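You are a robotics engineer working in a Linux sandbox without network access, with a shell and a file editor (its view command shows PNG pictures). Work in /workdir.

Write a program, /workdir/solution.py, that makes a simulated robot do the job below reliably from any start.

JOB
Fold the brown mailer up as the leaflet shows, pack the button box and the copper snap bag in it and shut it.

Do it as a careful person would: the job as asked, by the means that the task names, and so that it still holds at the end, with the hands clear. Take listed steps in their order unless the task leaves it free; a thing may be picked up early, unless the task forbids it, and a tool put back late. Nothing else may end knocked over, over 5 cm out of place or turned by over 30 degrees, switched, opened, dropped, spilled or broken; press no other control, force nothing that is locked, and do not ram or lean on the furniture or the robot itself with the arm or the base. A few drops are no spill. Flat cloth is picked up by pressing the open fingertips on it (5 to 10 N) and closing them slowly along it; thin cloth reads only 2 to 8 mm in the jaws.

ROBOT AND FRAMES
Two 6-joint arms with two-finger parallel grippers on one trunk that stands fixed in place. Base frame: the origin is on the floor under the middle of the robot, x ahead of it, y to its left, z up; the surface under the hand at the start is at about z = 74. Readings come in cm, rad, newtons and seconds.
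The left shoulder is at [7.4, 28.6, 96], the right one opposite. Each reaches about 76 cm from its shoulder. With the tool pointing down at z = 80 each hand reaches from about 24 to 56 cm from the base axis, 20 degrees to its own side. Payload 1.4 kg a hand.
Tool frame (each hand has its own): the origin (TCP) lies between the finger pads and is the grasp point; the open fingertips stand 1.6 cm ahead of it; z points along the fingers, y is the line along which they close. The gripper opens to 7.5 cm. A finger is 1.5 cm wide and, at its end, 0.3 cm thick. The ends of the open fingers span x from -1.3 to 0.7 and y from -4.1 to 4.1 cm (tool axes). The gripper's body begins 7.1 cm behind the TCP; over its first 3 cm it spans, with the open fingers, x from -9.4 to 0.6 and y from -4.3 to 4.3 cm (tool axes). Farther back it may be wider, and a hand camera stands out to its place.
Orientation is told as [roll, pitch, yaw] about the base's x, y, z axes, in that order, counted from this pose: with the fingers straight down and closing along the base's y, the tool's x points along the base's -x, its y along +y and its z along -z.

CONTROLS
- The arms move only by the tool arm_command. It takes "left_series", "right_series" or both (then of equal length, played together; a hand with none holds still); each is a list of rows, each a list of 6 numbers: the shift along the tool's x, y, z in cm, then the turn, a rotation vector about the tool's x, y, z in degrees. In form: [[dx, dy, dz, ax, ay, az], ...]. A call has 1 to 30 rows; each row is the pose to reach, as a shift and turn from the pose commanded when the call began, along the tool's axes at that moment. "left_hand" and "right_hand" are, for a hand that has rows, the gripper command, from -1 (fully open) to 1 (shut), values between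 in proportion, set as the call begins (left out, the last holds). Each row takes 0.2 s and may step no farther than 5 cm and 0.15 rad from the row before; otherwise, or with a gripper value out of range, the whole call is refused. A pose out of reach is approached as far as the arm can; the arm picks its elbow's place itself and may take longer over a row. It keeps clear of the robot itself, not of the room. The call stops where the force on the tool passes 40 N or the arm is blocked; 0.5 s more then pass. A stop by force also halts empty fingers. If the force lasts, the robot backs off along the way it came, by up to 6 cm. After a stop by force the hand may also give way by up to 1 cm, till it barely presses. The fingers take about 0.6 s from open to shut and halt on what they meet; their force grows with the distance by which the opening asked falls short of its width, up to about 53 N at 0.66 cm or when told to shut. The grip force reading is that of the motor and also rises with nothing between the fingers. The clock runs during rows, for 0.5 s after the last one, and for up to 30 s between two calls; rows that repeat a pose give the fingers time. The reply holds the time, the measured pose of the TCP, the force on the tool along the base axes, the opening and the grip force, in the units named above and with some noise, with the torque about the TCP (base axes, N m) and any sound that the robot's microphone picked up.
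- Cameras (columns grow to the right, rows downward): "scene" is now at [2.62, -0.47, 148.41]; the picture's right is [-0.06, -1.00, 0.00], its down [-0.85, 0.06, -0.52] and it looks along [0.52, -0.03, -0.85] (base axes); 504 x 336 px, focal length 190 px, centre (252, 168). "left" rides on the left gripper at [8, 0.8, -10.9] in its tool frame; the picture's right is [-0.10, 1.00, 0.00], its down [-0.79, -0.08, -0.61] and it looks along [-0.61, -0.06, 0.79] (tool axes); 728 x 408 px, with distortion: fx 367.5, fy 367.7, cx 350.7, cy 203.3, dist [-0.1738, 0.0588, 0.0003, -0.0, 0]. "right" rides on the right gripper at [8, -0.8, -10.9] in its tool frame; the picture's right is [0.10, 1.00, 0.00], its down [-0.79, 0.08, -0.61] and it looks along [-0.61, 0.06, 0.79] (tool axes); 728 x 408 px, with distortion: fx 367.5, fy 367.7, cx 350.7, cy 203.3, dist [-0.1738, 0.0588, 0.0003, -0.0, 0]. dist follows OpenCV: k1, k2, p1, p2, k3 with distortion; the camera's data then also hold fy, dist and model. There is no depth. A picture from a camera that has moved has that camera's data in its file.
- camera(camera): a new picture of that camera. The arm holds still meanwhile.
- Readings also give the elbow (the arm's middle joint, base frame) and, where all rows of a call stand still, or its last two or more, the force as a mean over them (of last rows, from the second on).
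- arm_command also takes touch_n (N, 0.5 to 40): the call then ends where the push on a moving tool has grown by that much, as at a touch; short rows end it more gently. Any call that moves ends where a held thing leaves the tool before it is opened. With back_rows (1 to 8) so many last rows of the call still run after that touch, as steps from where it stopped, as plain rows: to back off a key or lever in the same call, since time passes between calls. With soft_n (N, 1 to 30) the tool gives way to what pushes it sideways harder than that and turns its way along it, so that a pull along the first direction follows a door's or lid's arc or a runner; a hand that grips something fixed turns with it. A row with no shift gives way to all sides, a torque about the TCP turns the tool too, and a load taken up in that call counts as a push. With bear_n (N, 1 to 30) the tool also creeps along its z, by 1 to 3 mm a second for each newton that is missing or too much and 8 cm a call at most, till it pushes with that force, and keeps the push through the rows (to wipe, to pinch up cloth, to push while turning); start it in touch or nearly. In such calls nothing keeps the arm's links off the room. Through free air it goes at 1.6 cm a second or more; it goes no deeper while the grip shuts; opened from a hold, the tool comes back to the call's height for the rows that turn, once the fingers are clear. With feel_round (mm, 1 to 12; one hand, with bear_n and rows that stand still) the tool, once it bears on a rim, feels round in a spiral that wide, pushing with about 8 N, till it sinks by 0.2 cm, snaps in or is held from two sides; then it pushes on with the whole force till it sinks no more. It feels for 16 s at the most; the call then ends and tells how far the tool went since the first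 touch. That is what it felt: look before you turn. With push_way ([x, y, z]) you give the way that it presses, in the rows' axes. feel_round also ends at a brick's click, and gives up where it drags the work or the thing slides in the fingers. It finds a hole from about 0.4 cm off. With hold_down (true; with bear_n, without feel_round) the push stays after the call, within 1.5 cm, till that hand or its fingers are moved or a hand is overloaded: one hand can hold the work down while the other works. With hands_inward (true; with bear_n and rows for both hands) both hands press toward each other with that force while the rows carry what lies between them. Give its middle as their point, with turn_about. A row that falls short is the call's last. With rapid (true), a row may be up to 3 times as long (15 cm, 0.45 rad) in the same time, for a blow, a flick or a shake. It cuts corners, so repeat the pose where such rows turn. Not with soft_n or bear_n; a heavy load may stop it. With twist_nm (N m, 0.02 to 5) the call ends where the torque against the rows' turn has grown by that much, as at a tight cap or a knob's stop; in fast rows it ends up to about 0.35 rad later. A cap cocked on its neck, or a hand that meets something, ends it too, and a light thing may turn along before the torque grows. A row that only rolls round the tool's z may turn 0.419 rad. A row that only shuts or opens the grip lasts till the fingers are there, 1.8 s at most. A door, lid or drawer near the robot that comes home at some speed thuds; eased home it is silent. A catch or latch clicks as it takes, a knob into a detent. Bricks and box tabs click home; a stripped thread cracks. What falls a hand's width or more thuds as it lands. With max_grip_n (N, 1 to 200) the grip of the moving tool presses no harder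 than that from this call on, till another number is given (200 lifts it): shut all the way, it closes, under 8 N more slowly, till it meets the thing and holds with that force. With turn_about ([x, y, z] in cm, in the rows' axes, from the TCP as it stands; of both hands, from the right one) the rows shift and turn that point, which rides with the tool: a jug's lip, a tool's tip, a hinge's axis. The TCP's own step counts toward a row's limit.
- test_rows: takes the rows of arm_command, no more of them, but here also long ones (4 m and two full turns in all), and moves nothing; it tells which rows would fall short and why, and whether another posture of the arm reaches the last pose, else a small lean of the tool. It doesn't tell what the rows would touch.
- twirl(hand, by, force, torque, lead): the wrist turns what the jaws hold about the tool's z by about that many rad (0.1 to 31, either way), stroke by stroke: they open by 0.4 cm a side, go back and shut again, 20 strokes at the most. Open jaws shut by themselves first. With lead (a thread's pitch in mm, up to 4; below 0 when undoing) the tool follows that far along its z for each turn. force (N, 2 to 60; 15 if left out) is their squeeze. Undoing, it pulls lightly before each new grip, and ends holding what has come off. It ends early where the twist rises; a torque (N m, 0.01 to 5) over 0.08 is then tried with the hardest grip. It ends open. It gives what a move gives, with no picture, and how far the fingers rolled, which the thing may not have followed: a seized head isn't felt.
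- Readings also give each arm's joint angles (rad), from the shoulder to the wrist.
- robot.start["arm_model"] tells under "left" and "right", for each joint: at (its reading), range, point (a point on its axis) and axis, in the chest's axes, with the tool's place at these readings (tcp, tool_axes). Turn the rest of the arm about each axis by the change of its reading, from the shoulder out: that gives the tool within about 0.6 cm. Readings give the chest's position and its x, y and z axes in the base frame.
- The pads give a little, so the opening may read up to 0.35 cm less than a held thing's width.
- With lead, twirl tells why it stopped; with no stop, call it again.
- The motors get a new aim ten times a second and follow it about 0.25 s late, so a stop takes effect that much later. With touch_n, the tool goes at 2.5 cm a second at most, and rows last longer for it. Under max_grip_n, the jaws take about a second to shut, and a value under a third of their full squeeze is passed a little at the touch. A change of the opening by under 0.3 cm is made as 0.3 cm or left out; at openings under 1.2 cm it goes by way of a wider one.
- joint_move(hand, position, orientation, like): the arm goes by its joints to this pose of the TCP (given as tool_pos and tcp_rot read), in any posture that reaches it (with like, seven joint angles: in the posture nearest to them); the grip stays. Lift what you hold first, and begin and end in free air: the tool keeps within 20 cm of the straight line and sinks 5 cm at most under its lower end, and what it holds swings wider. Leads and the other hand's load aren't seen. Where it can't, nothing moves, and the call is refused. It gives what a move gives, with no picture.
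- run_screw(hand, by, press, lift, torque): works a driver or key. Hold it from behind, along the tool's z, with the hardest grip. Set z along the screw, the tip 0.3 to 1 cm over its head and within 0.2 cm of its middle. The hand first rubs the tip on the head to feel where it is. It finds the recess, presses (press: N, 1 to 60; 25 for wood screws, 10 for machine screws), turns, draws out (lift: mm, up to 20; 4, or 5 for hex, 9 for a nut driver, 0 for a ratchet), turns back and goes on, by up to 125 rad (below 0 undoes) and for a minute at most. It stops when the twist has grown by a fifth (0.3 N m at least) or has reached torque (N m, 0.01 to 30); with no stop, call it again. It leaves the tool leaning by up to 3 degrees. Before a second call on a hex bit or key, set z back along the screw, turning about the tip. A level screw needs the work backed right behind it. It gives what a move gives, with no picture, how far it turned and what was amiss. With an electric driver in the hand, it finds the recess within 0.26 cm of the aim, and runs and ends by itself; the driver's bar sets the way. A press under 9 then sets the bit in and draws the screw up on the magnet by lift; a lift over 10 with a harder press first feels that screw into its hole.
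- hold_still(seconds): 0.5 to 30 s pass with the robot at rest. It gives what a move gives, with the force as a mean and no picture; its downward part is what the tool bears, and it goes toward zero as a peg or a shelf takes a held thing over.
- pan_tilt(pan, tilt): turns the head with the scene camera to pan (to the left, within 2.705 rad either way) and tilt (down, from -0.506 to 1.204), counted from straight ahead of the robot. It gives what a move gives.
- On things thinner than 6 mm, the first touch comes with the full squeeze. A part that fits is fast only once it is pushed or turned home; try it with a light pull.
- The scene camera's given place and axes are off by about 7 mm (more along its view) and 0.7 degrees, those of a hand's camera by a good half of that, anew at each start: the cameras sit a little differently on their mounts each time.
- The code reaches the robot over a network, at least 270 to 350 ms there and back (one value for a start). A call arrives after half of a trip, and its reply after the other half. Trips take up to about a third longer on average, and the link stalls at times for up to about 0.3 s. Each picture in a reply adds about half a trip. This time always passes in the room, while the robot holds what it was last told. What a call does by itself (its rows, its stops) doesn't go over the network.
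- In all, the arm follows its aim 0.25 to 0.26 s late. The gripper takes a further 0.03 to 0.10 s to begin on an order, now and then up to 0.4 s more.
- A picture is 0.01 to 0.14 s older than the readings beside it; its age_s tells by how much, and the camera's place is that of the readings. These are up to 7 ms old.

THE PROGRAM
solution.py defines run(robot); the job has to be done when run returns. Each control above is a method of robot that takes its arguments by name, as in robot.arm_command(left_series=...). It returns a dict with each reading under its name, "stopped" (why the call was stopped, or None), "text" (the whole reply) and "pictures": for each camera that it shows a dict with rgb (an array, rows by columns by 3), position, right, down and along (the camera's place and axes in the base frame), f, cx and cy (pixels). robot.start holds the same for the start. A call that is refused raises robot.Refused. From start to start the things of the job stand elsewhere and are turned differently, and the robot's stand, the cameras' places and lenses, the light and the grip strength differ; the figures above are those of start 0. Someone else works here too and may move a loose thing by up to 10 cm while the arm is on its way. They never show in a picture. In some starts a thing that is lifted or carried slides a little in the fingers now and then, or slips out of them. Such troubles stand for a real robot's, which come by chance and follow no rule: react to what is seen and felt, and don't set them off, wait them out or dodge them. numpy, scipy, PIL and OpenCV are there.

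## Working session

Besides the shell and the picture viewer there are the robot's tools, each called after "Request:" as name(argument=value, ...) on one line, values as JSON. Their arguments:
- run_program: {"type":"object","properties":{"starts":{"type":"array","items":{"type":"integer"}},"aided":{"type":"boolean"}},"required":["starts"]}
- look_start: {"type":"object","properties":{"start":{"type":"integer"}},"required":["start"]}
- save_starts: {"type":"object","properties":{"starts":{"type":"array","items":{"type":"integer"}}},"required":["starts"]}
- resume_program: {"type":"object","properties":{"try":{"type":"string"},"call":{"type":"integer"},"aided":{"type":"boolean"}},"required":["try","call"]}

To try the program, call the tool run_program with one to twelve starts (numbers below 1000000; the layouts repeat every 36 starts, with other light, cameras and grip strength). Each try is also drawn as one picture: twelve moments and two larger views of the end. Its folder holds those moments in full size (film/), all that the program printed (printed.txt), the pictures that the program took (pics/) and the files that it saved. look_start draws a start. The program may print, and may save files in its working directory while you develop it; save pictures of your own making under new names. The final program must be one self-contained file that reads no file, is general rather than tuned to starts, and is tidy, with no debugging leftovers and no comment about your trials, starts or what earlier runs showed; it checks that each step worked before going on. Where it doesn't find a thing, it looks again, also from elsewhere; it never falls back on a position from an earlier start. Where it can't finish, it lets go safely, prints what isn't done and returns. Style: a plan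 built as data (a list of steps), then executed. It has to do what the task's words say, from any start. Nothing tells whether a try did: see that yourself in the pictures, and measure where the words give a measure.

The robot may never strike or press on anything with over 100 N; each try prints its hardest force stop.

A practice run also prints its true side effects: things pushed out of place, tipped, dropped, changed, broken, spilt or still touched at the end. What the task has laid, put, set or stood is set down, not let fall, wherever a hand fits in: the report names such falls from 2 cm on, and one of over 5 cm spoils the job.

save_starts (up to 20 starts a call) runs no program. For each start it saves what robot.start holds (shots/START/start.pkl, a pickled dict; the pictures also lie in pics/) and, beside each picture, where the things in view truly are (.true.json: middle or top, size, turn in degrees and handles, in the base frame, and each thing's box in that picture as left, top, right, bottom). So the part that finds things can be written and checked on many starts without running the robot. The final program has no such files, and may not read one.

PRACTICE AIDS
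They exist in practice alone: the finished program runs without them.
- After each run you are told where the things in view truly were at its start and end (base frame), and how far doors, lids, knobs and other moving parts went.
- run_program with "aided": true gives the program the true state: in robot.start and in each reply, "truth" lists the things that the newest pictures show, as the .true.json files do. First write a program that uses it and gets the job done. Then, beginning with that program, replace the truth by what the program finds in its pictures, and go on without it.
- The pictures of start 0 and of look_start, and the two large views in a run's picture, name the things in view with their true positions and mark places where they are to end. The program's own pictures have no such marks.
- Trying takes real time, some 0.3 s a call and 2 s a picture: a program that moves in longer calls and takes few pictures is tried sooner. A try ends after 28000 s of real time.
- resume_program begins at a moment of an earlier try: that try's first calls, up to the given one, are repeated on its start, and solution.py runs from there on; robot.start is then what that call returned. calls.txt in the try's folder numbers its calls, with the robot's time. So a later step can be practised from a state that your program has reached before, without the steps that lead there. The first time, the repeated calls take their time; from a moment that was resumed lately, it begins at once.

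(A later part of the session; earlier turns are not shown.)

```bash
cd /workdir && cat src/f_items.py src/g_job.py src/h_place.py
```

```text
# ------------------------------------------------------------------------------ the things to pack

def box_looks(x, y, top, body):
    """Contrast with the table of a white label with a blue stripe and a yellow disc."""
    stripe, disc = top * (y > 0.65), np.hypot(x + 2.3, y + 0.75) < 1.05
    return {'hue': 0.3 * body, 'haze': 0.3 * body - 0.55 * disc, 'light': 0.7 * top - 0.6 * stripe}


def bag_looks(x, y, top, body):
    """Contrast with the table of clear film round a heap of glinting snaps, with an empty header."""
    snaps = top * (x < 2.25)
    return {'hue': 0.07 * top - 0.16 * snaps, 'haze': 0.17 * top - 0.07 * snaps, 'grain': 0.11 * snaps}


class Item:
    """A thing to pack.  Its frame T lies on the surface under its middle, x along its long side."""

    def __init__(self, name, hand, size, gaps, berth, looks, level, likeness):
        self.name, self.hand, self.size = name, hand, np.array(size)
        self.gaps, self.berth = gaps, berth     # least and most opening while it is held; its u in the box
        self.looks, self.level, self.likeness = looks, level, likeness
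        self.T, self.in_hand, self.moved, self.packed = None, None, False, False

    def points(self, T):
        return apply(T, grid(np.linspace(-0.5, 0.5, 7), np.linspace(-0.5, 0.5, 5), [1]) * self.size)

    def seek(self, view, middle, half, scale, floor=0.):
        """The pose at which the picture is most like the item, and how much so (up to 1)."""
        sheet, cells = Sheet(middle, np.add(half, 6), scale, floor + self.level), Sheet([0, 0], 6, scale)
        blur = lambda image, cm: gaussian_filter(np.float32(image), cm * scale)
        light, hue, blue, free = (blur(image, 0.15) for image in
                                  view.lay(sheet, view.light, view.hue, view.blue, view.free))
        if free.max() < 0.9:
            return None, 0.
        seen = {'light': light, 'hue': hue, 'haze': blue - hue, 'grain': blur((light - blur(light, 0.5))**2, 0.3)**0.5}
        seen = {name: (image - np.median(image[free > 0.9])) * (free > 0.9) for name, image in seen.items()}
        ray = view.C[:3, 3] - sheet.points.mean(0)

        def match(yaw):
            x, y, _ = (cells.points @ rot(UP, yaw)).T.reshape(3, *cells.shape)
            covers = lambda at, rim=0: np.float32(np.maximum(np.abs(x - at[0]) - self.size[0] / 2,
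                                                             np.abs(y - at[1]) - self.size[1] / 2) < rim)
            top, foot, near = covers((0, 0)), covers(ray @ rot(UP, yaw) * self.level / ray[2]), covers((0, 0), 1.4)
            mean = lambda image, weights: cv2.matchTemplate(image, weights, cv2.TM_CCORR) / near.sum()
            scores = 0
            for name, model in self.looks(x, y, top, np.maximum(top, foot)).items():
                model = blur(model, 0.15 + 0.3 / scale)
                model = near * (model - model[near > 0].mean())
                variance = mean(seen[name]**2, near) - mean(seen[name], near)**2
                scores += 2 / 3 * mean(seen[name], model) / (variance + model[near > 0].var())
            cell = np.unravel_index(scores.argmax(), scores.shape)
            return scores.max(), yaw, *sheet.at(np.add(cell, 6 * scale))[0, :2]

        yaw = max(map(match, range(0, 360, 15)))[1]
        score, yaw, x, y = max(map(match, range(yaw - 10, yaw + 11, 2)))
        return pose(floor * UP) @ on_table(x, y, yaw), score

    def find(self, view):
        T, score = self.seek(view, [48, 0], [30, 62], 2)
        self.T = T if score > self.likeness else None
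        return self.T is not None


def make_items():
    return [Item('button box', 'right', (7.5, 4.5, 1.8), (3.4, 5.2), 2.3, box_looks, 1.8, 0.66),
            Item('copper snap bag', 'left', (8.8, 5.1, 1.7), (0.17, 2.), -3.5, bag_looks, 1.2, 0.5)]


# ------------------------------------------------------------------------------ looking and moving

LOOKOUT = {hand: sighting(hand, np.array([43, 0, 79]), 25, 10, -50, 45) for hand in HANDS}
CALIBRATION_VIEWS = [(25, 10, -50, 45), (20, 0, -110, 34), (20, 20, -30, 34), (55, 20, 30, 34), (40, 0, 30, 26)]
BLANK_MIDDLE = np.array([0, 6, 0])


class Room:
    """The table: its near edge, how far it is clear ahead, and where other things stand on it."""

    def __init__(self, view, own_points):
        self.sheet = sheet = Sheet([50, 0], np.array([35, 75]), 1)
        x, y, _ = sheet.points.T.reshape(3, *sheet.shape)
        hue, free = view.lay(sheet, gaussian_filter(view.hue, 1), view.free)
        own = (cKDTree(own_points[:, :2]).query(sheet.points[:, :2])[0] < 3).reshape(sheet.shape)
        known = (free > 0.5) & ~own
        wood, other = (known & (sign * (np.abs(hue - view.table_hue) - limit) > 0) for sign, limit in ((-1, 0.11), (1, 0.16)))
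        share = lambda part, axis: (wood & part).sum(axis) / ((known & part).sum(axis) + 1)
        self.edge = x[np.argmax(share(np.abs(y) < 40, 1) > 0.6), 0] + 1
        ends = y[0, share((x > self.edge) & (x < self.edge + 35), 0) > 0.5]
        table = (x > self.edge) & (y > ends.min(initial=0)) & (y < ends.max(initial=0))
        clutter = table & other
        self.far = x[((clutter & (np.abs(y) < 25)).sum(1) > 8) & (x[:, 0] > self.edge + 25), 0].min(initial=85)
        self.space = distance_transform_edt(np.pad(table & ~clutter & (free > 0.5), 1))[1:-1, 1:-1]
        self.obstacles = np.vstack([sheet.points[clutter.ravel()] + h * UP for h in range(1, 14, 3)])

    def margin(self, points):
        """How far points keep from the table's edges and from other things."""
        return map_coordinates(self.space, (points[:, :2] - self.sheet.corner).T, order=1)


class Job:
    """What is known of the mailer, the things and the room, and ways to move among them."""

    def __init__(self, robot):
        self.hands = Hands(robot)
        self.eyes = Eyes(self.hands)
        self.items, self.room, self.load, self.pressed = make_items(), None, None, False

    @property
    def M(self):
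        return on_table(*self.eyes.state[STAND])

    @property
    def folds(self):
        return dict(zip(NAMES[1:], self.eyes.state[FOLDS]))

    def obstacles(self, without=None):
        things = [item.points(item.T) for item in self.items if item.T is not None and item is not without]
        return np.vstack([mailer_points(self.M, self.folds), self.room.obstacles, *things])

    def route(self, hand, aim, gap, others):
        """The simplest way through the air that keeps clear of everything, else the clearest."""
        start, tree = self.hands.goal[hand], cKDTree(others)
        load = self.load.points(self.load.in_hand) if self.load and self.load.hand == hand else np.zeros((0, 3))

        def clearance(T):
            points = np.vstack([arm_points(hand, T, gap), apply(T, load)])
            return min(tree.query(points, distance_upper_bound=4)[0].min(), points[:, 2].min() - TABLE,
                       reach_margin(hand, T) + 3)

        ends = [(end.T[:3, 3], clearance(end.T)) for end in (start, aim)]
        wanted = lambda T: min(3, *(there + 0.25 * np.linalg.norm(T[:3, 3] - at) for at, there in ends)) - 0.4
        halfway = (joints_for(hand, start.T)[0] + joints_for(hand, aim.T)[0]) / 2
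        detours = [Aim(forward(hand, halfway + q)) for q in np.random.default_rng(0).normal(0, 0.35, (40, 6))]
        best = -np.inf, [aim.T]
        for vias in ([], [aim.up(8)], [start.up(8)], [start.up(8), aim.up(8)], [start.back(8), aim.back(8)],
                     [start.up(16), aim.up(16)], [LOOKOUT[hand]], [start.up(8), LOOKOUT[hand], aim.up(8)],
                     *([via, aim.up(6)] for via in detours), *([start.back(6), via, aim.back(6)] for via in detours)):
            if all(reach_margin(hand, via.T) > 0 for via in vias):
                stops = [start, *vias, aim]
                path = [T for a, b in zip(stops, stops[1:]) for T in joint_path(hand, a.T, b.T, 0.09)]
                slacks = list(itertools.takewhile(lambda s: s > best[0], (clearance(T) - wanted(T) for T in path)))
                if len(slacks) == len(path):
                    best = min(slacks), path
                if best[0] > (0 if len(vias) < 2 else -0.5):
                    break
        self.slack = best[0]
        return [Aim(T) for T in best[1]]

    def fly(self, aims, gaps=None):
        """Go through free air to Aims in the base frame."""
        paths, hands = {}, self.hands
        for hand, aim in aims.items():
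            other = OTHER[hand]
            others = [self.obstacles(self.load), arm_points(other, aims.get(other, hands.goal[other]).T, 4)]
            paths[hand] = self.route(hand, aim, (gaps or {}).get(hand, hands.gap(hand)), np.vstack(others))
        hands.move(paths, gaps, 4.6, 8)
        for hand in aims:
            if hand in hands.adrift or np.linalg.norm((hands.read(hand) - hands.command[hand])[:3, 3]) > 2.5:
                with contextlib.suppress(Trouble):
                    hands.swing_to(hand, hands.command[hand])

    def to(self, hand, aim, gap):
        """Fly to an Aim in the mailer's frame."""
        self.fly({hand: self.M @ aim}, {hand: gap})

    def both(self, paths, gaps=None, **options):
        """Go through Aims in the mailer's frame, to their end even if the card leaves the fingers."""
        paths = {hand: [self.M @ aim for aim in path] for hand, path in paths.items()}
        if not self.hands.move(paths, gaps, **options):
            self.hands.move({hand: path[-1:] for hand, path in paths.items()}, gaps, **options)

    def do(self, hand, path, gap=None, **options):
        self.both({hand: path}, None if gap is None else {hand: gap}, **options)

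    def let_go(self):
        """Set down what is carried, ease the fingers and draw back each hand that is near something."""
        hands, tree = self.hands, cKDTree(self.obstacles())
        for hand in HANDS:
            here = Aim(hands.true(hand))
            if self.load and self.load.hand == hand:
                here = here.up(min(0, TABLE + 2 - here.T[2, 3]))
                self.load.T, self.load = None, None
            if min(tree.query(here.T[:3, 3])[0], here.T[2, 3] - TABLE) < 5:
                gap = {hand: min(7.5, hands.gap(hand) + 2)}
                for path, gaps in (([here], None), ([here] * 3, gap), ([here.back(4), here.back(6).up(4)], None)):
                    with contextlib.suppress(Trouble):
                        hands.move({hand: path}, gaps, max_grip_n=200 if gaps else 30)

    def survey(self):
        """Find the blank, the things and the free table, and learn the errors of the arms and cameras."""
        for hand in HANDS:
            self.hands.swing_to(hand, PARKED[hand].T)
        self.hands.call('pan_tilt', pan=0., tilt=1.)
        view = self.eyes.take('scene')
        self.eyes.find_blank(view)
        for item in self.items:
            item.find(view)
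        own = [item.points(item.T) for item in self.items if item.T is not None]
        self.room = Room(view, np.vstack([mailer_points(self.M, {}), *own]))
        middle = np.clip(apply(self.M, BLANK_MIDDLE), [41, -8, 0], [48, 8, TABLE])
        for sight in CALIBRATION_VIEWS:
            self.fly({hand: sighting(hand, middle - 2 * SIDE[hand] * Y, *sight) for hand in HANDS})
            for hand in HANDS:
                self.eyes.calibrate(self.eyes.take(hand))

    def look(self, changes):
        """See where the mailer is now, and how far these folds have gone; changes: name -> range."""
        self.fly(LOOKOUT, dict.fromkeys(HANDS, 0))
        self.eyes.track([self.eyes.take(camera) for camera in ('scene', *HANDS)], changes)

    def find(self, item):
        """Look for a thing with the head, the arms out of its way in turn, and then with the hands."""
        for aims, cameras in ((PARKED, ['scene']), (LOOKOUT, ['scene', *HANDS])):
            self.fly(aims)
            if any(item.find(self.eyes.take(camera)) for camera in cameras):
                return
        raise Trouble(f'the {item.name} is not to be seen')


# ------------------------------------------------------------------------------ placing the mailer

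FACING = on_table(43.5, 0, -90)     # the front wall towards the robot, for all but the first folds
NOTCH, SHOULDER, FRONT_WAIST, BACK_WAIST, THUMB_CUT = np.array([     # hollow corners; where to come down
    [(10, 11.65, 0), (12.3, 12.3, 0)], [(7.9, 21.45, 0), (9.5, 22.6, 0)], [(13.85, -5.95, 0), (15.3, -7.4, 0)],
    [(13.85, 5.95, 0), (15.3, 7.4, 0)], [(0, -10.8, 0), (0, -13, 0)]])
CAGES = [(a * [s, 1, 1], b * [-s, 1, 1])[::order]
         for a, b in ((FRONT_WAIST, SHOULDER), (FRONT_WAIST, BACK_WAIST), (NOTCH, NOTCH), (THUMB_CUT, SHOULDER))
         for s in (1, -1) for order in (1, -1)]


def sideways(job):
    """The pose in which the front wall lies before one hand and the lid before the other."""
    x = min(max(job.room.edge + 12, 38), job.room.far - 24.5)
    return on_table(x, 0, 0 if abs(yaw_of(job.M)) < 90 else 180) @ pose(-BLANK_MIDDLE)


def lies_at(job, goal, shift, turn):
    off = inverse(goal) @ job.M
    return np.linalg.norm(off[:2, 3]) < shift and abs(yaw_of(off)) < turn


def glide(start, goal, pivot, count=16):
    """Poses on the table from one to another, along which the pivot goes straight."""
    a, b, turn = apply(start, pivot), apply(goal, pivot), wrap(yaw_of(goal) - yaw_of(start))
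    return [on_table(*(a + (b - a) * k)[:2], yaw_of(start) + turn * k) @ pose(-pivot) for k in np.linspace(0, 1, count)]


def posts(cage, M, corner=0, height=0., down=0., squeeze=0., before=None):
    """Aims that stand the edges of the shut fingers flat on the table, in two corners of the blank.

    When they come sliding from the pose before, they also push against the table's friction.
    """
    points, aims = [apply(M, spots[corner]) + height * UP for spots in cage], []
    for hand, spots, point, facing in zip(HANDS, cage, points, points[::-1]):
        slide = 0 * UP if before is None else point - apply(before, spots[corner])
        out = (point - arm_base(hand)) * [1, 1, 0]
        lean = np.interp(np.linalg.norm(out), [45, 60], [0, 30])
        camera = SIDE[hand] * cross(out, UP)
        if np.linalg.norm(cage[0][0] - cage[1][0]) < 25:      # so close, the wrists have to lean apart
            out, lean, camera = SIDE[hand] * Y, 15, -X
        aims.append(tip_on(point, unit(out) * sind(lean) - UP * cosd(lean), camera,
                           squeeze * unit(facing - point) + down * (0.6 * slide / (np.linalg.norm(slide) + 0.1) - UP)))
    return aims


def cage_holds(job, cage, M):
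    """Whether both hands can stand in these corners, on the table and clear of each other."""
    for corner in (1, 0):
        aims = dict(zip(HANDS, posts(cage, M, corner)))
        if (job.room.margin(apply(M, [spots[corner] for spots in cage])).min() < 1.5
                or min(reach_margin(hand, aim.T) for hand, aim in aims.items()) < 4):
            return False
    left, right = (arm_points(hand, aim.T, 0) for hand, aim in aims.items())
    return cKDTree(left).query(right)[0].min() > 5


def plan_drag(job):
    """The pair of corners by which the blank gets farthest towards its place, and its poses on the way."""
    goal = sideways(job)
    shifted = pose(apply(goal, BLANK_MIDDLE) + 4 * X - apply(job.M, BLANK_MIDDLE)) @ job.M
    for end in (goal, shifted):
        poses = glide(job.M, end, BLANK_MIDDLE)
        cage, way = max(((cage, list(itertools.takewhile(lambda M: cage_holds(job, cage, M), poses)))
                         for cage in CAGES), key=lambda option: len(option[1]))
        if len(way) > 3:
            return cage, way
    raise Trouble('the blank cannot be reached from two sides')


def drag_blank(job):
    """Stand two fingertips in hollow corners of the flat blank and slide it between them."""
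    cage, way = plan_drag(job)
    first, last = way[0], way[-1]
    go = lambda *stops, **options: job.hands.move(dict(zip(HANDS, zip(*stops))), **options)
    job.fly(dict(zip(HANDS, posts(cage, first, 1, 4))), dict.fromkeys(HANDS, 0))
    go(posts(cage, first, 1, 0.5), posts(cage, first, 1, 0, 4), posts(cage, first, 0, 0, 4, 2),
       posts(cage, first, 0, 0, 4, 4), shift=0.8)
    go(*(posts(cage, M, 0, 0, 4, 2.5, before) for before, M in zip(way, way[1:])))
    job.eyes.state[STAND] = *last[:2, 3], yaw_of(last)
    go(posts(cage, last, 0, 0, 2), posts(cage, last, 1, 0.5), posts(cage, last, 1, 5))


def turn_box(job, goal):
    """Slide the box by its standing front wall, as far towards a pose as one grip goes."""
    poses, options = glide(job.M, goal, 0 * UP), []
    behind = mailer_points(np.eye(4), job.folds)
    behind = cKDTree(behind[behind[:, 1] > 2])

    def room(hand, M, grip):
        clear = min(behind.query(apply(inverse(M), arm_points(hand, M @ aim.T, 3)))[0].min() for aim in (grip, grip.up(6)))
        return min(reach_margin(hand, M @ grip.T), reach_margin(hand, M @ grip.up(6).T) + 4, 4 * clear - 4)

    for hand, way, u, lean in itertools.product(HANDS, (1, -1), (-4, 4), (0, 25, -15)):
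        z = -UP * cosd(lean) - way * X * sind(lean)
        grip = tip_aim([u, -HALF_WIDTH - 3.5 * cosd(job.folds['front']), 3.6], z, way * X)
        margins = list(itertools.takewhile(lambda margin: margin > 6, (room(hand, M, grip) for M in poses)))
        before_lid = apply(inverse(job.M), LOOKOUT[hand].T[:3, 3])[1] < 10
        options.append((before_lid and len(margins) > 3, len(margins), min(margins, default=0) - abs(lean) / 5, hand, grip))
    _, count, _, hand, grip = max(options, key=lambda option: option[:3])
    if count < 3:
        raise Trouble('the front wall is out of reach')
    job.to(hand, grip.up(6), 3)
    job.do(hand, [grip])
    job.do(hand, [grip] * 3, 0, max_grip_n=200)
    job.do(hand, [inverse(job.M) @ M @ grip.up(0.2) for M in poses[:count]])
    job.eyes.state[STAND] = *poses[count - 1][:2, 3], yaw_of(poses[count - 1])
    job.do(hand, [grip])
    job.do(hand, [grip] * 2, 3)
    job.do(hand, [grip.up(7)], shift=2.5)


def lay_sideways(job):
    if job.folds['front'] > 60:
        turn_box(job, sideways(job))
    else:
        drag_blank(job)
```

```bash
cd /workdir && cat src/i_walls.py src/j_pack.py
```

```text
# ------------------------------------------------------------------------------- folding the walls

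def across(d, x, pitch=0):
    """Maker of Aims for work on a flap that points along d, with the tool's x along the crease.

    A fingertip (at offset from the tool's middle, outwards) comes to r along d, height w and `along`
    the crease; the tool leans outwards by lean and pushes with force (along d, upwards, along x).
    """
    outwards = np.sign(cross(UP, x) @ d)

    def aim(r, w, lean, offset=0., along=0., force=(0, 0, 0)):
        z = -d * sind(lean) - UP * cosd(lean)
        return tip_aim(d * r + UP * w + x * along, z * cosd(pitch) - x * sind(pitch), x * cosd(pitch) + z * sind(pitch),
                       outwards * offset, np.column_stack([d, UP, x])[:, :len(force)] @ force)
    return aim


def end_flap(job, way):
    """The hand and the Aim maker for the lid's end (way 1) or the front's (-1) of a sideways blank."""
    sense = np.sign(job.M[0, 0])
    return 'left' if sense * way > 0 else 'right', across(way * Y, -sense * X)


def lift_flap(job, name):
    """Pin the card behind a crease with one finger and lever the flap's edge up with the other."""
    way, hinge, edge, along = {'tuck': (1, TUCK_CREASE, TUCK_EDGE, 2.5), 'front': (-1, HALF_WIDTH, FRONT_EDGE, 3)}[name]
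    hand, at = end_flap(job, way)
    reach, height = (edge - hinge) * polar(max(job.folds[name], 0))
    r = hinge + reach - 6.85

    def pinning(lean, gap, on_table=0):
        inner, outer = at(r, CARD, lean, gap / 2, along, (0, -12)), at(r + gap, 0, lean, -gap / 2, along, (0, -on_table))
        return Aim(inner.T, inner.wrench + outer.wrench)

    top = next((lean for lean in range(-42, -20, 3) if reach_margin(hand, job.M @ pinning(lean, 6).T) > 8), -21)
    job.to(hand, at(r, 3 + height, 2.3, 3.75, along), 7.5)
    job.do(hand, [at(r, CARD, 2.3, 3.75, along), pinning(2.3, 7.5, 4)], shift=1)
    job.do(hand, [pinning(2.6, 6.6, 4)] * 9, reach - 0.45, max_grip_n=15)
    job.do(hand, [pinning(top, 6.3)] * 5, turn=8.4)
    job.do(hand, [at(r, CARD, top, 3.75, along)], 7.5, max_grip_n=200)
    job.do(hand, [at(r, 2, top + 5, 3.75, along), at(r, 7, 0, 3.75, along)], shift=2.5)


def swing(at, radii, angles, moment, lean=55, along=0.):
    """Aims that push the front or back wall round its crease with this moment (N cm)."""
    return [at(*[HALF_WIDTH, 0.15] + r * polar(k) + 0.25 * polar(k - 90), lean, 0, along, moment / r * polar(k + 90))
            for r, k in np.broadcast(radii, angles)]


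def raise_front_and_back(job):
    """Fold the front and back walls far over, so that they spring back to upright."""
    (one, front), (two, back) = end_flap(job, -1), end_flap(job, 1)
    folds, over = job.folds, [105, 120, 135]
    front_down = lambda force: front(*[HALF_WIDTH, 0.15] + 4.6 * polar(143), 62, 0, 2.3, force)
    back_down = lambda force: back(*[HALF_WIDTH, 0.15] + 5.1 * polar(143), 62, 0, 0, force)
    r, lean = (2.5, 55) if folds['back'] < 25 else (1, 0)
    job.to(two, back(r + 3.7 * sind(lean), 6.5, lean), 0)
    job.do(two, [back(r, 1.3, lean), back(r, 0.44, lean), back(r, 0.44, lean, force=(0, -12))], shift=1.2)
    job.to(one, front(14, 7, 55, 0, 2.3), 0)
    job.do(one, [front(12.5, 0.6, 55, 0, 2.3), front(9.9, 0.6, 55, 0, 2.3)], shift=1.2)
    job.do(one, swing(front, 4.8, range(15, 91, 15), 13, along=2.3) + swing(front, 4.8, over, 15, along=2.3))
    job.do(one, [front(*[HALF_WIDTH, 0.15] + 4.6 * polar(138), 62, 0, 2.3, (-6, -12))])
    if folds['back'] < 25:
        job.do(two, [back(r, 0.5, lean), back(5, 4, 55), back(29, 7, 55), back(28, 0.6, 55), back(24.4, 0.6, 55)], shift=2.5)
        job.do(two, swing(back, [19.2, 19, 18.7, 18.4], [12, 24, 36, 48], 12)
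               + swing(back, [18.2, 18, 17.7, 17.4, 17.2], [62, 76, 88, 100, 110], 14))
        job.hands.wait(4)
        job.do(two, swing(back, [17.5, 18, 19, 21, 22], [100, 85, 70, 58, 45], 0) + [back(22, 5, 58)], shift=3)
    else:
        job.do(two, [back(r, 0.5, lean), back(r, 9, lean)], shift=2.5)
        job.to(two, back(22, 5, 58), 0)
    job.do(two, swing(back, 5.3, [25], 0, 58) + swing(back, 5.3, range(40, 101, 15), 14)
           + swing(back, 5.3, [112, 125, 138], 16) + [back_down((-7, -14))])
    job.hands.wait(8)
    job.both({one: [front_down((-9, -20))], two: [back_down((-9, -20))]})
    job.hands.wait(8)
    job.both({one: [front_down((-2, -3))], two: [back_down((-2, -3))]})
    returning = [137, 120, 105, 90, 75]
    job.both({one: swing(front, 4.8, returning, 0, along=2.3) + [front(14, 9, 55)],
              two: swing(back, 5.3, returning, 0) + [back(14, 9, 55)]})


def from_side(hand, lean):
    """The tool's z and x for a hand that leans to its own side of the facing box, camera outwards."""
    return np.array([-SIDE[hand] * sind(lean), 0, -cosd(lean)]), SIDE[hand] * X


@contextlib.contextmanager
def holding(job, hand, leaning, upright, approach=9):
    """Take a panel between the fingers as it leans, and meanwhile hold it upright and push it down."""
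    job.to(hand, leaning.back(approach), 3.6)
    job.do(hand, [Aim(leaning.T), Aim(upright.T)], shift=2)
    job.do(hand, [Aim(upright.T)] * 3, 0, max_grip_n=200)
    job.do(hand, [upright])
    yield upright
    job.do(hand, [Aim(upright.T)])
    job.do(hand, [Aim(upright.T)] * 2, 3)
    job.do(hand, [upright.back(9)], shift=2.5)


def holding_front_wall(job, hand):
    grip = tip_aim([4 * SIDE[hand], -HALF_WIDTH, 4.5], *from_side(hand, 45), 0, -10 * UP)
    return holding(job, hand, pose(-4.8 * cosd(job.folds['front']) * Y) @ grip, grip, 7)


def holding_lid(job, hand, push):
    """This also keeps the back wall upright, and so its ears low enough for a side wall to roll over them."""
    grip = tip_aim([6.3 * SIDE[hand], HALF_WIDTH, 10], *from_side(hand, 70), 0, -push * UP)
    lean = 6.2 * cosd(job.folds['back']) + 4.5 * cosd(job.folds['back'] + job.folds['lid'])
    return holding(job, hand, pose(lean * Y) @ grip, grip, 10)


def fold_ears(job, hand):
    """Swing both ears of one side far in, while the other hand holds the box."""
    side = across(SIDE[hand] * X, -Y, 22)

    def at(k, moment=0., radius=3.7, w=2.4):
        r, v = crease + radius * polar(-k) + (0.3 + 0.65 * abs(cosd(k))) * polar(90 - k)
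        return side(r, w, 50, 0, way * v, moment / radius * np.array([-sind(k), 0, -way * cosd(k)]))

    with holding_front_wall(job, OTHER[hand]):
        for wall, way, fold in (('front', 1, 90), ('back', -1, job.folds['back'])):
            crease = [EAR_CREASE, HALF_WIDTH + 2.4 * cosd(fold - 6)]
            if job.folds[f'{hand} {wall} ear'] < EAR_IN:
                job.to(hand, at(-18, 0, 6.5, 7), 0)
                job.do(hand, [at(-18, 0, 6), at(-18)], shift=2)
                job.do(hand, [at(k, 4) for k in np.linspace(0, 147, 10)])
                job.hands.wait(5)
                job.do(hand, [at(k) for k in np.linspace(147, 75, 5)] + [side(15, 5, 50, 0, way * 2)], shift=2)


def crease_side(job, hand):
    """Tip the box to get a finger under a side wall, stand the wall up and bend its inner part level."""
    side, holder, hinge = across(SIDE[hand] * X, -Y, 22), OTHER[hand], np.array([HALF_LENGTH, 0.15])

    def at(wall, inner, moment=8., radius=2.6):
        arm = radius * polar(wall + inner)
        point = 6.1 * polar(wall) + 0.67 * polar(wall + 0.8 * inner) + arm + 0.45 * polar(wall + inner - 90)
        lever = point if wall < 90 else arm
        return side(*hinge + point, 55, 0, 1, moment * lever[::-1] * [-1, 1] / (lever @ lever))

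    with holding_lid(job, holder, 7) as grip:
        job.to(hand, side(25, 7, 55, 0, 1), 0)
        job.do(holder, [about(SIDE[holder] * HALF_LENGTH * X, SIDE[holder] * Y, 6) @ Aim(grip.T)])
        job.do(hand, [side(23.5, 0.8, 55, 0, 1), side(20.3, 0.8, 55, 0, 1)], shift=1.2)
        job.do(holder, [grip])
        job.do(hand, [at(wall, 15, 8, np.interp(wall, [24, 72], [4.5, 2.6])) for wall in range(0, 86, 12)]
               + [at(91, inner) for inner in (15, 35, 55, 75, 92)])
        job.hands.wait(3)
        job.do(hand, [at(90, 80, 0), at(75, 70, 0), at(60, 60, 0), at(45, 40, 0), side(21, 12, 55, 0, 1)], shift=2.5)


def roll_side(job, hand):
    """Stand a side wall up with one finger and pinch its inner part down with the other until it clicks."""
    side, start, clicks = across(SIDE[hand] * X, -Y, 31), job.folds[f'{hand} outer'], job.hands.clicks

    def behind(wall, lean, radius=4.8, push=0., back=0.):
        point = [HALF_LENGTH, 0.15] + radius * polar(wall) + 0.2 * polar(wall - 90) + back * polar(90 - lean)
        return side(*point, lean, -2.5, 0.8, push * polar(wall + 90))

    def astride(lean, gap, depth=3.):
        return side(*[9, 6.3] - depth * polar(90 - lean), lean, -gap / 2, 0.8)

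    with holding_lid(job, OTHER[hand], 7):
        job.to(hand, behind(start - 8, 126 - start, back=6), 5)
        job.do(hand, [behind(start - 8, 126 - start)]
               + [behind(wall, 118 - wall, push=2) for wall in np.linspace(start, 91, 5)])
        job.do(hand, [behind(91, 0, 4.6, 1), astride(-16, 5, 1.8)])
        for gap, depth in ((3.8, 2.6), (2.8, 3)):
            job.do(hand, [astride(-16, gap, depth)] * 2, gap)
        job.do(hand, [astride(-16, 1.9)] * 4, 0, max_grip_n=25)
        for force in (35, 200, 200):
            if job.hands.clicks == clicks:
                job.do(hand, [astride(0, 1)] * 3, 0, max_grip_n=force)
                job.do(hand, [astride(-20, 2)] * 2, 0, max_grip_n=25)
        job.do(hand, [astride(-8, 1.5)] * 2, 3, max_grip_n=200)
        job.do(hand, [astride(-8, 1.5, -5)], shift=2.5)


# ------------------------------------------------------------------------------------------ packing

PACKING_PITCH = 33      # the gripper's body then keeps off the open lid, and its camera off the front wall


def busy_ground(job):
    """Points on the table that the mailer is yet to sweep over, or that the hands come down on."""
    goal, upright = sideways(job), {'front': 90, 'back': 90}
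    points = [mailer_points(M, job.folds)[::7] for M in glide(job.M, goal, BLANK_MIDDLE)]
    points += [mailer_points(M, upright)[::7] for M in glide(goal, FACING, 0 * UP)]
    points += [apply(goal, grid(range(-7, 8), range(-22, 37), [0])), apply(FACING, grid(range(-32, 33), range(-6, 3), [0]))]
    return cKDTree(np.vstack(points)[:, :2])


def grasp_at(T, heading, pitch):
    """Aim for the jaws round a thing that lies at T; heading counts from its long side."""
    R = rot(UP, heading) @ rot(Y, -pitch)
    return T @ tip_on(0.15 * UP, R @ -UP, R @ -X)


def grasp_room(job, item, aim):
    """How well a grasp can be reached, and how clear of the table and the room it keeps; good above 0."""
    margin = min(reach_margin(item.hand, aim.back(d).T) for d in (0, 7)) - 4
    if margin < 0:
        return margin
    body = np.vstack(arm_parts(item.hand, aim.T, 7.5)[2:])
    near = job.room.obstacles[np.abs(job.room.obstacles - aim.T[:3, 3]).max(1) < 30]
    return min(margin / 4, body[:, 2].min() - TABLE - 1, cKDTree(body).query(near)[0].min(initial=9) - 1.5)


def packing_grasp(job, item, T):
    """The better of the two grasps by which a thing can go straight into the box, and its room."""
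    return max((grasp_room(job, item, grasp_at(T, heading, PACKING_PITCH)), heading, PACKING_PITCH) for heading in (0, 180))


def any_grasp(job, item):
    options = itertools.product((0, 180), (0, -10, 10, -20, 20), (PACKING_PITCH, 15, 0, 40, 45))
    return max((min(grasp_room(job, item, grasp_at(item.T, end + skew, pitch)), 1.5) - abs(skew) / 20
                - abs(pitch - PACKING_PITCH) / 100, end + skew, pitch) for end, skew, pitch in options)


def lies_ready(job, item):
    return item.T is not None and packing_grasp(job, item, item.T)[0] > -0.5


def lies_clear(job, item):
    return item.moved or item.T is not None and busy_ground(job).query(item.points(item.T)[:, :2])[0].min() > 1.5


def overhead(job, item):
    """The steepest view of a thing that its hand can get."""
    headings = [yaw_of(frame(UP, item.T[:3, 3] - arm_base(item.hand))) + turn for turn in (0, -40, 40, -80, 80)]
    aims = [pose(item.T[:3, 3], rot(UP, heading)) @ sighting(item.hand, UP, 0, pitch, 0, 24)
            for pitch in (0, 10, 20, 30) for heading in headings]
    return max(aims, key=lambda aim: min(reach_margin(item.hand, aim.T), 4))


def pick_up(job, item, choose):
    """Look from above and once more from just behind, then take the thing across its width; gives the grasp."""
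    hand, hands = item.hand, job.hands
    for _ in range(4):
        job.fly({hand: overhead(job, item)}, {hand: 7.5})
        item.T, score = item.seek(job.eyes.take(hand), item.T[:3, 3], 5, 6)
        if score < item.likeness - 0.1:
            job.find(item)
            continue
        room, heading, pitch = choose()
        if room < -3:
            raise Trouble(f'the {item.name} is out of reach')
        grasp = grasp_at(item.T, heading, pitch)
        job.fly({hand: grasp.back(7)})
        T, score = item.seek(job.eyes.take(hand), item.T[:3, 3], 3, 6)
        if score > item.likeness - 0.2 and np.linalg.norm((T - item.T)[:3, 3]) < 1.8:
            break
    else:
        raise Trouble(f'the {item.name} was not made out from near')
    hands.move({hand: [grasp.back(4), grasp]}, shift=1.2)
    hands.move({hand: [grasp] * 6}, {hand: 0}, max_grip_n=18)
    if not item.gaps[0] < hands.gap(hand) < item.gaps[1]:
        raise Trouble(f'the {item.name} is not in the jaws')
    item.in_hand = inverse(grasp.T) @ item.T @ pose(0 * UP, rot(UP, heading - 180 * round(heading / 180)))
    job.load = item
    return grasp


def carry(job, item, path, **options):
    """Move a held thing through Aims in the base frame."""
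    if not job.hands.move({item.hand: path}, **options) or job.hands.gap(item.hand) < item.gaps[0]:
        job.load, item.T = None, None
        raise Trouble(f'the {item.name} slipped out')


def set_down(job, item, aim, opening):
    hand, hands = item.hand, job.hands
    carry(job, item, [Aim(aim.T, np.r_[-UP, 0, 0, 0])], shift=0.8)
    job.load, item.T = None, aim.T @ item.in_hand
    hands.move({hand: [aim] * 3}, {hand: opening}, max_grip_n=200)


def move_aside(job, item):
    """Put a thing on the nearest free spot, pointing at the arm so that it is easy to take again."""
    if item.T is None:
        return job.find(item)
    busy, base = busy_ground(job), arm_base(item.hand)
    spots = grid(range(26, 62, 2), -SIDE[item.hand] * np.arange(14, 52, 2), [TABLE])

    def worth(spot):
        T = on_table(*spot[:2], yaw_of(frame(UP, spot - base)))
        points = item.points(T)
        clear = min(busy.query(points[:, :2])[0].min() - 3, job.room.margin(points).min() - 4, 0)
        return 30 * (clear + min(0, packing_grasp(job, item, T)[0] - 1)) - np.linalg.norm(spot - item.T[:3, 3]), yaw_of(T)

    spot = max(spots, key=worth)
    grasp = pick_up(job, item, lambda: any_grasp(job, item))
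    place = grasp_at(on_table(*spot[:2], worth(spot)[1]), 0, np.degrees(np.arccos(-grasp.T[2, 2])))
    carry(job, item, [grasp.up(1.2), place.up(1.2)], shift=2)
    set_down(job, item, place, 7.5)
    job.hands.move({item.hand: [place.back(7)]}, shift=2)
    item.moved = True


def pack(job, item):
    """Lower a thing along the back wall onto its own half of the bottom."""
    hand = item.hand

    def inside_box(height, back=0., raised=0.):
        tilt = rot(Y, -3 * SIDE[hand]) @ rot(X, raised) @ rot(UP, 90)
        return job.M @ grasp_at(pose([item.berth, 0.45 - back, CARD + 0.2 + height], tilt), 0, PACKING_PITCH)

    grasp = pick_up(job, item, lambda: packing_grasp(job, item, item.T))
    carry(job, item, [grasp.up(2.5)])
    carry(job, item, job.route(hand, inside_box(9, 1.5, 6), item.gaps[1], job.obstacles(item)), shift=3, turn=6)
    carry(job, item, [inside_box(7, 0.1, 6), inside_box(4, 0, 4), inside_box(1)], shift=1)
    set_down(job, item, inside_box(0), item.gaps[1] + 0.5)
    job.hands.move({hand: [inside_box(3), inside_box(7, 1.5, 6), inside_box(10, 3, 6)]}, shift=1.2)
    item.T = None
    job.fly({hand: LOOKOUT[hand]})
    item.packed = item.seek(job.eyes.take('scene'), job.M[:3, 3], (3, 6), 3, CARD)[1] > item.likeness - 0.25
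```

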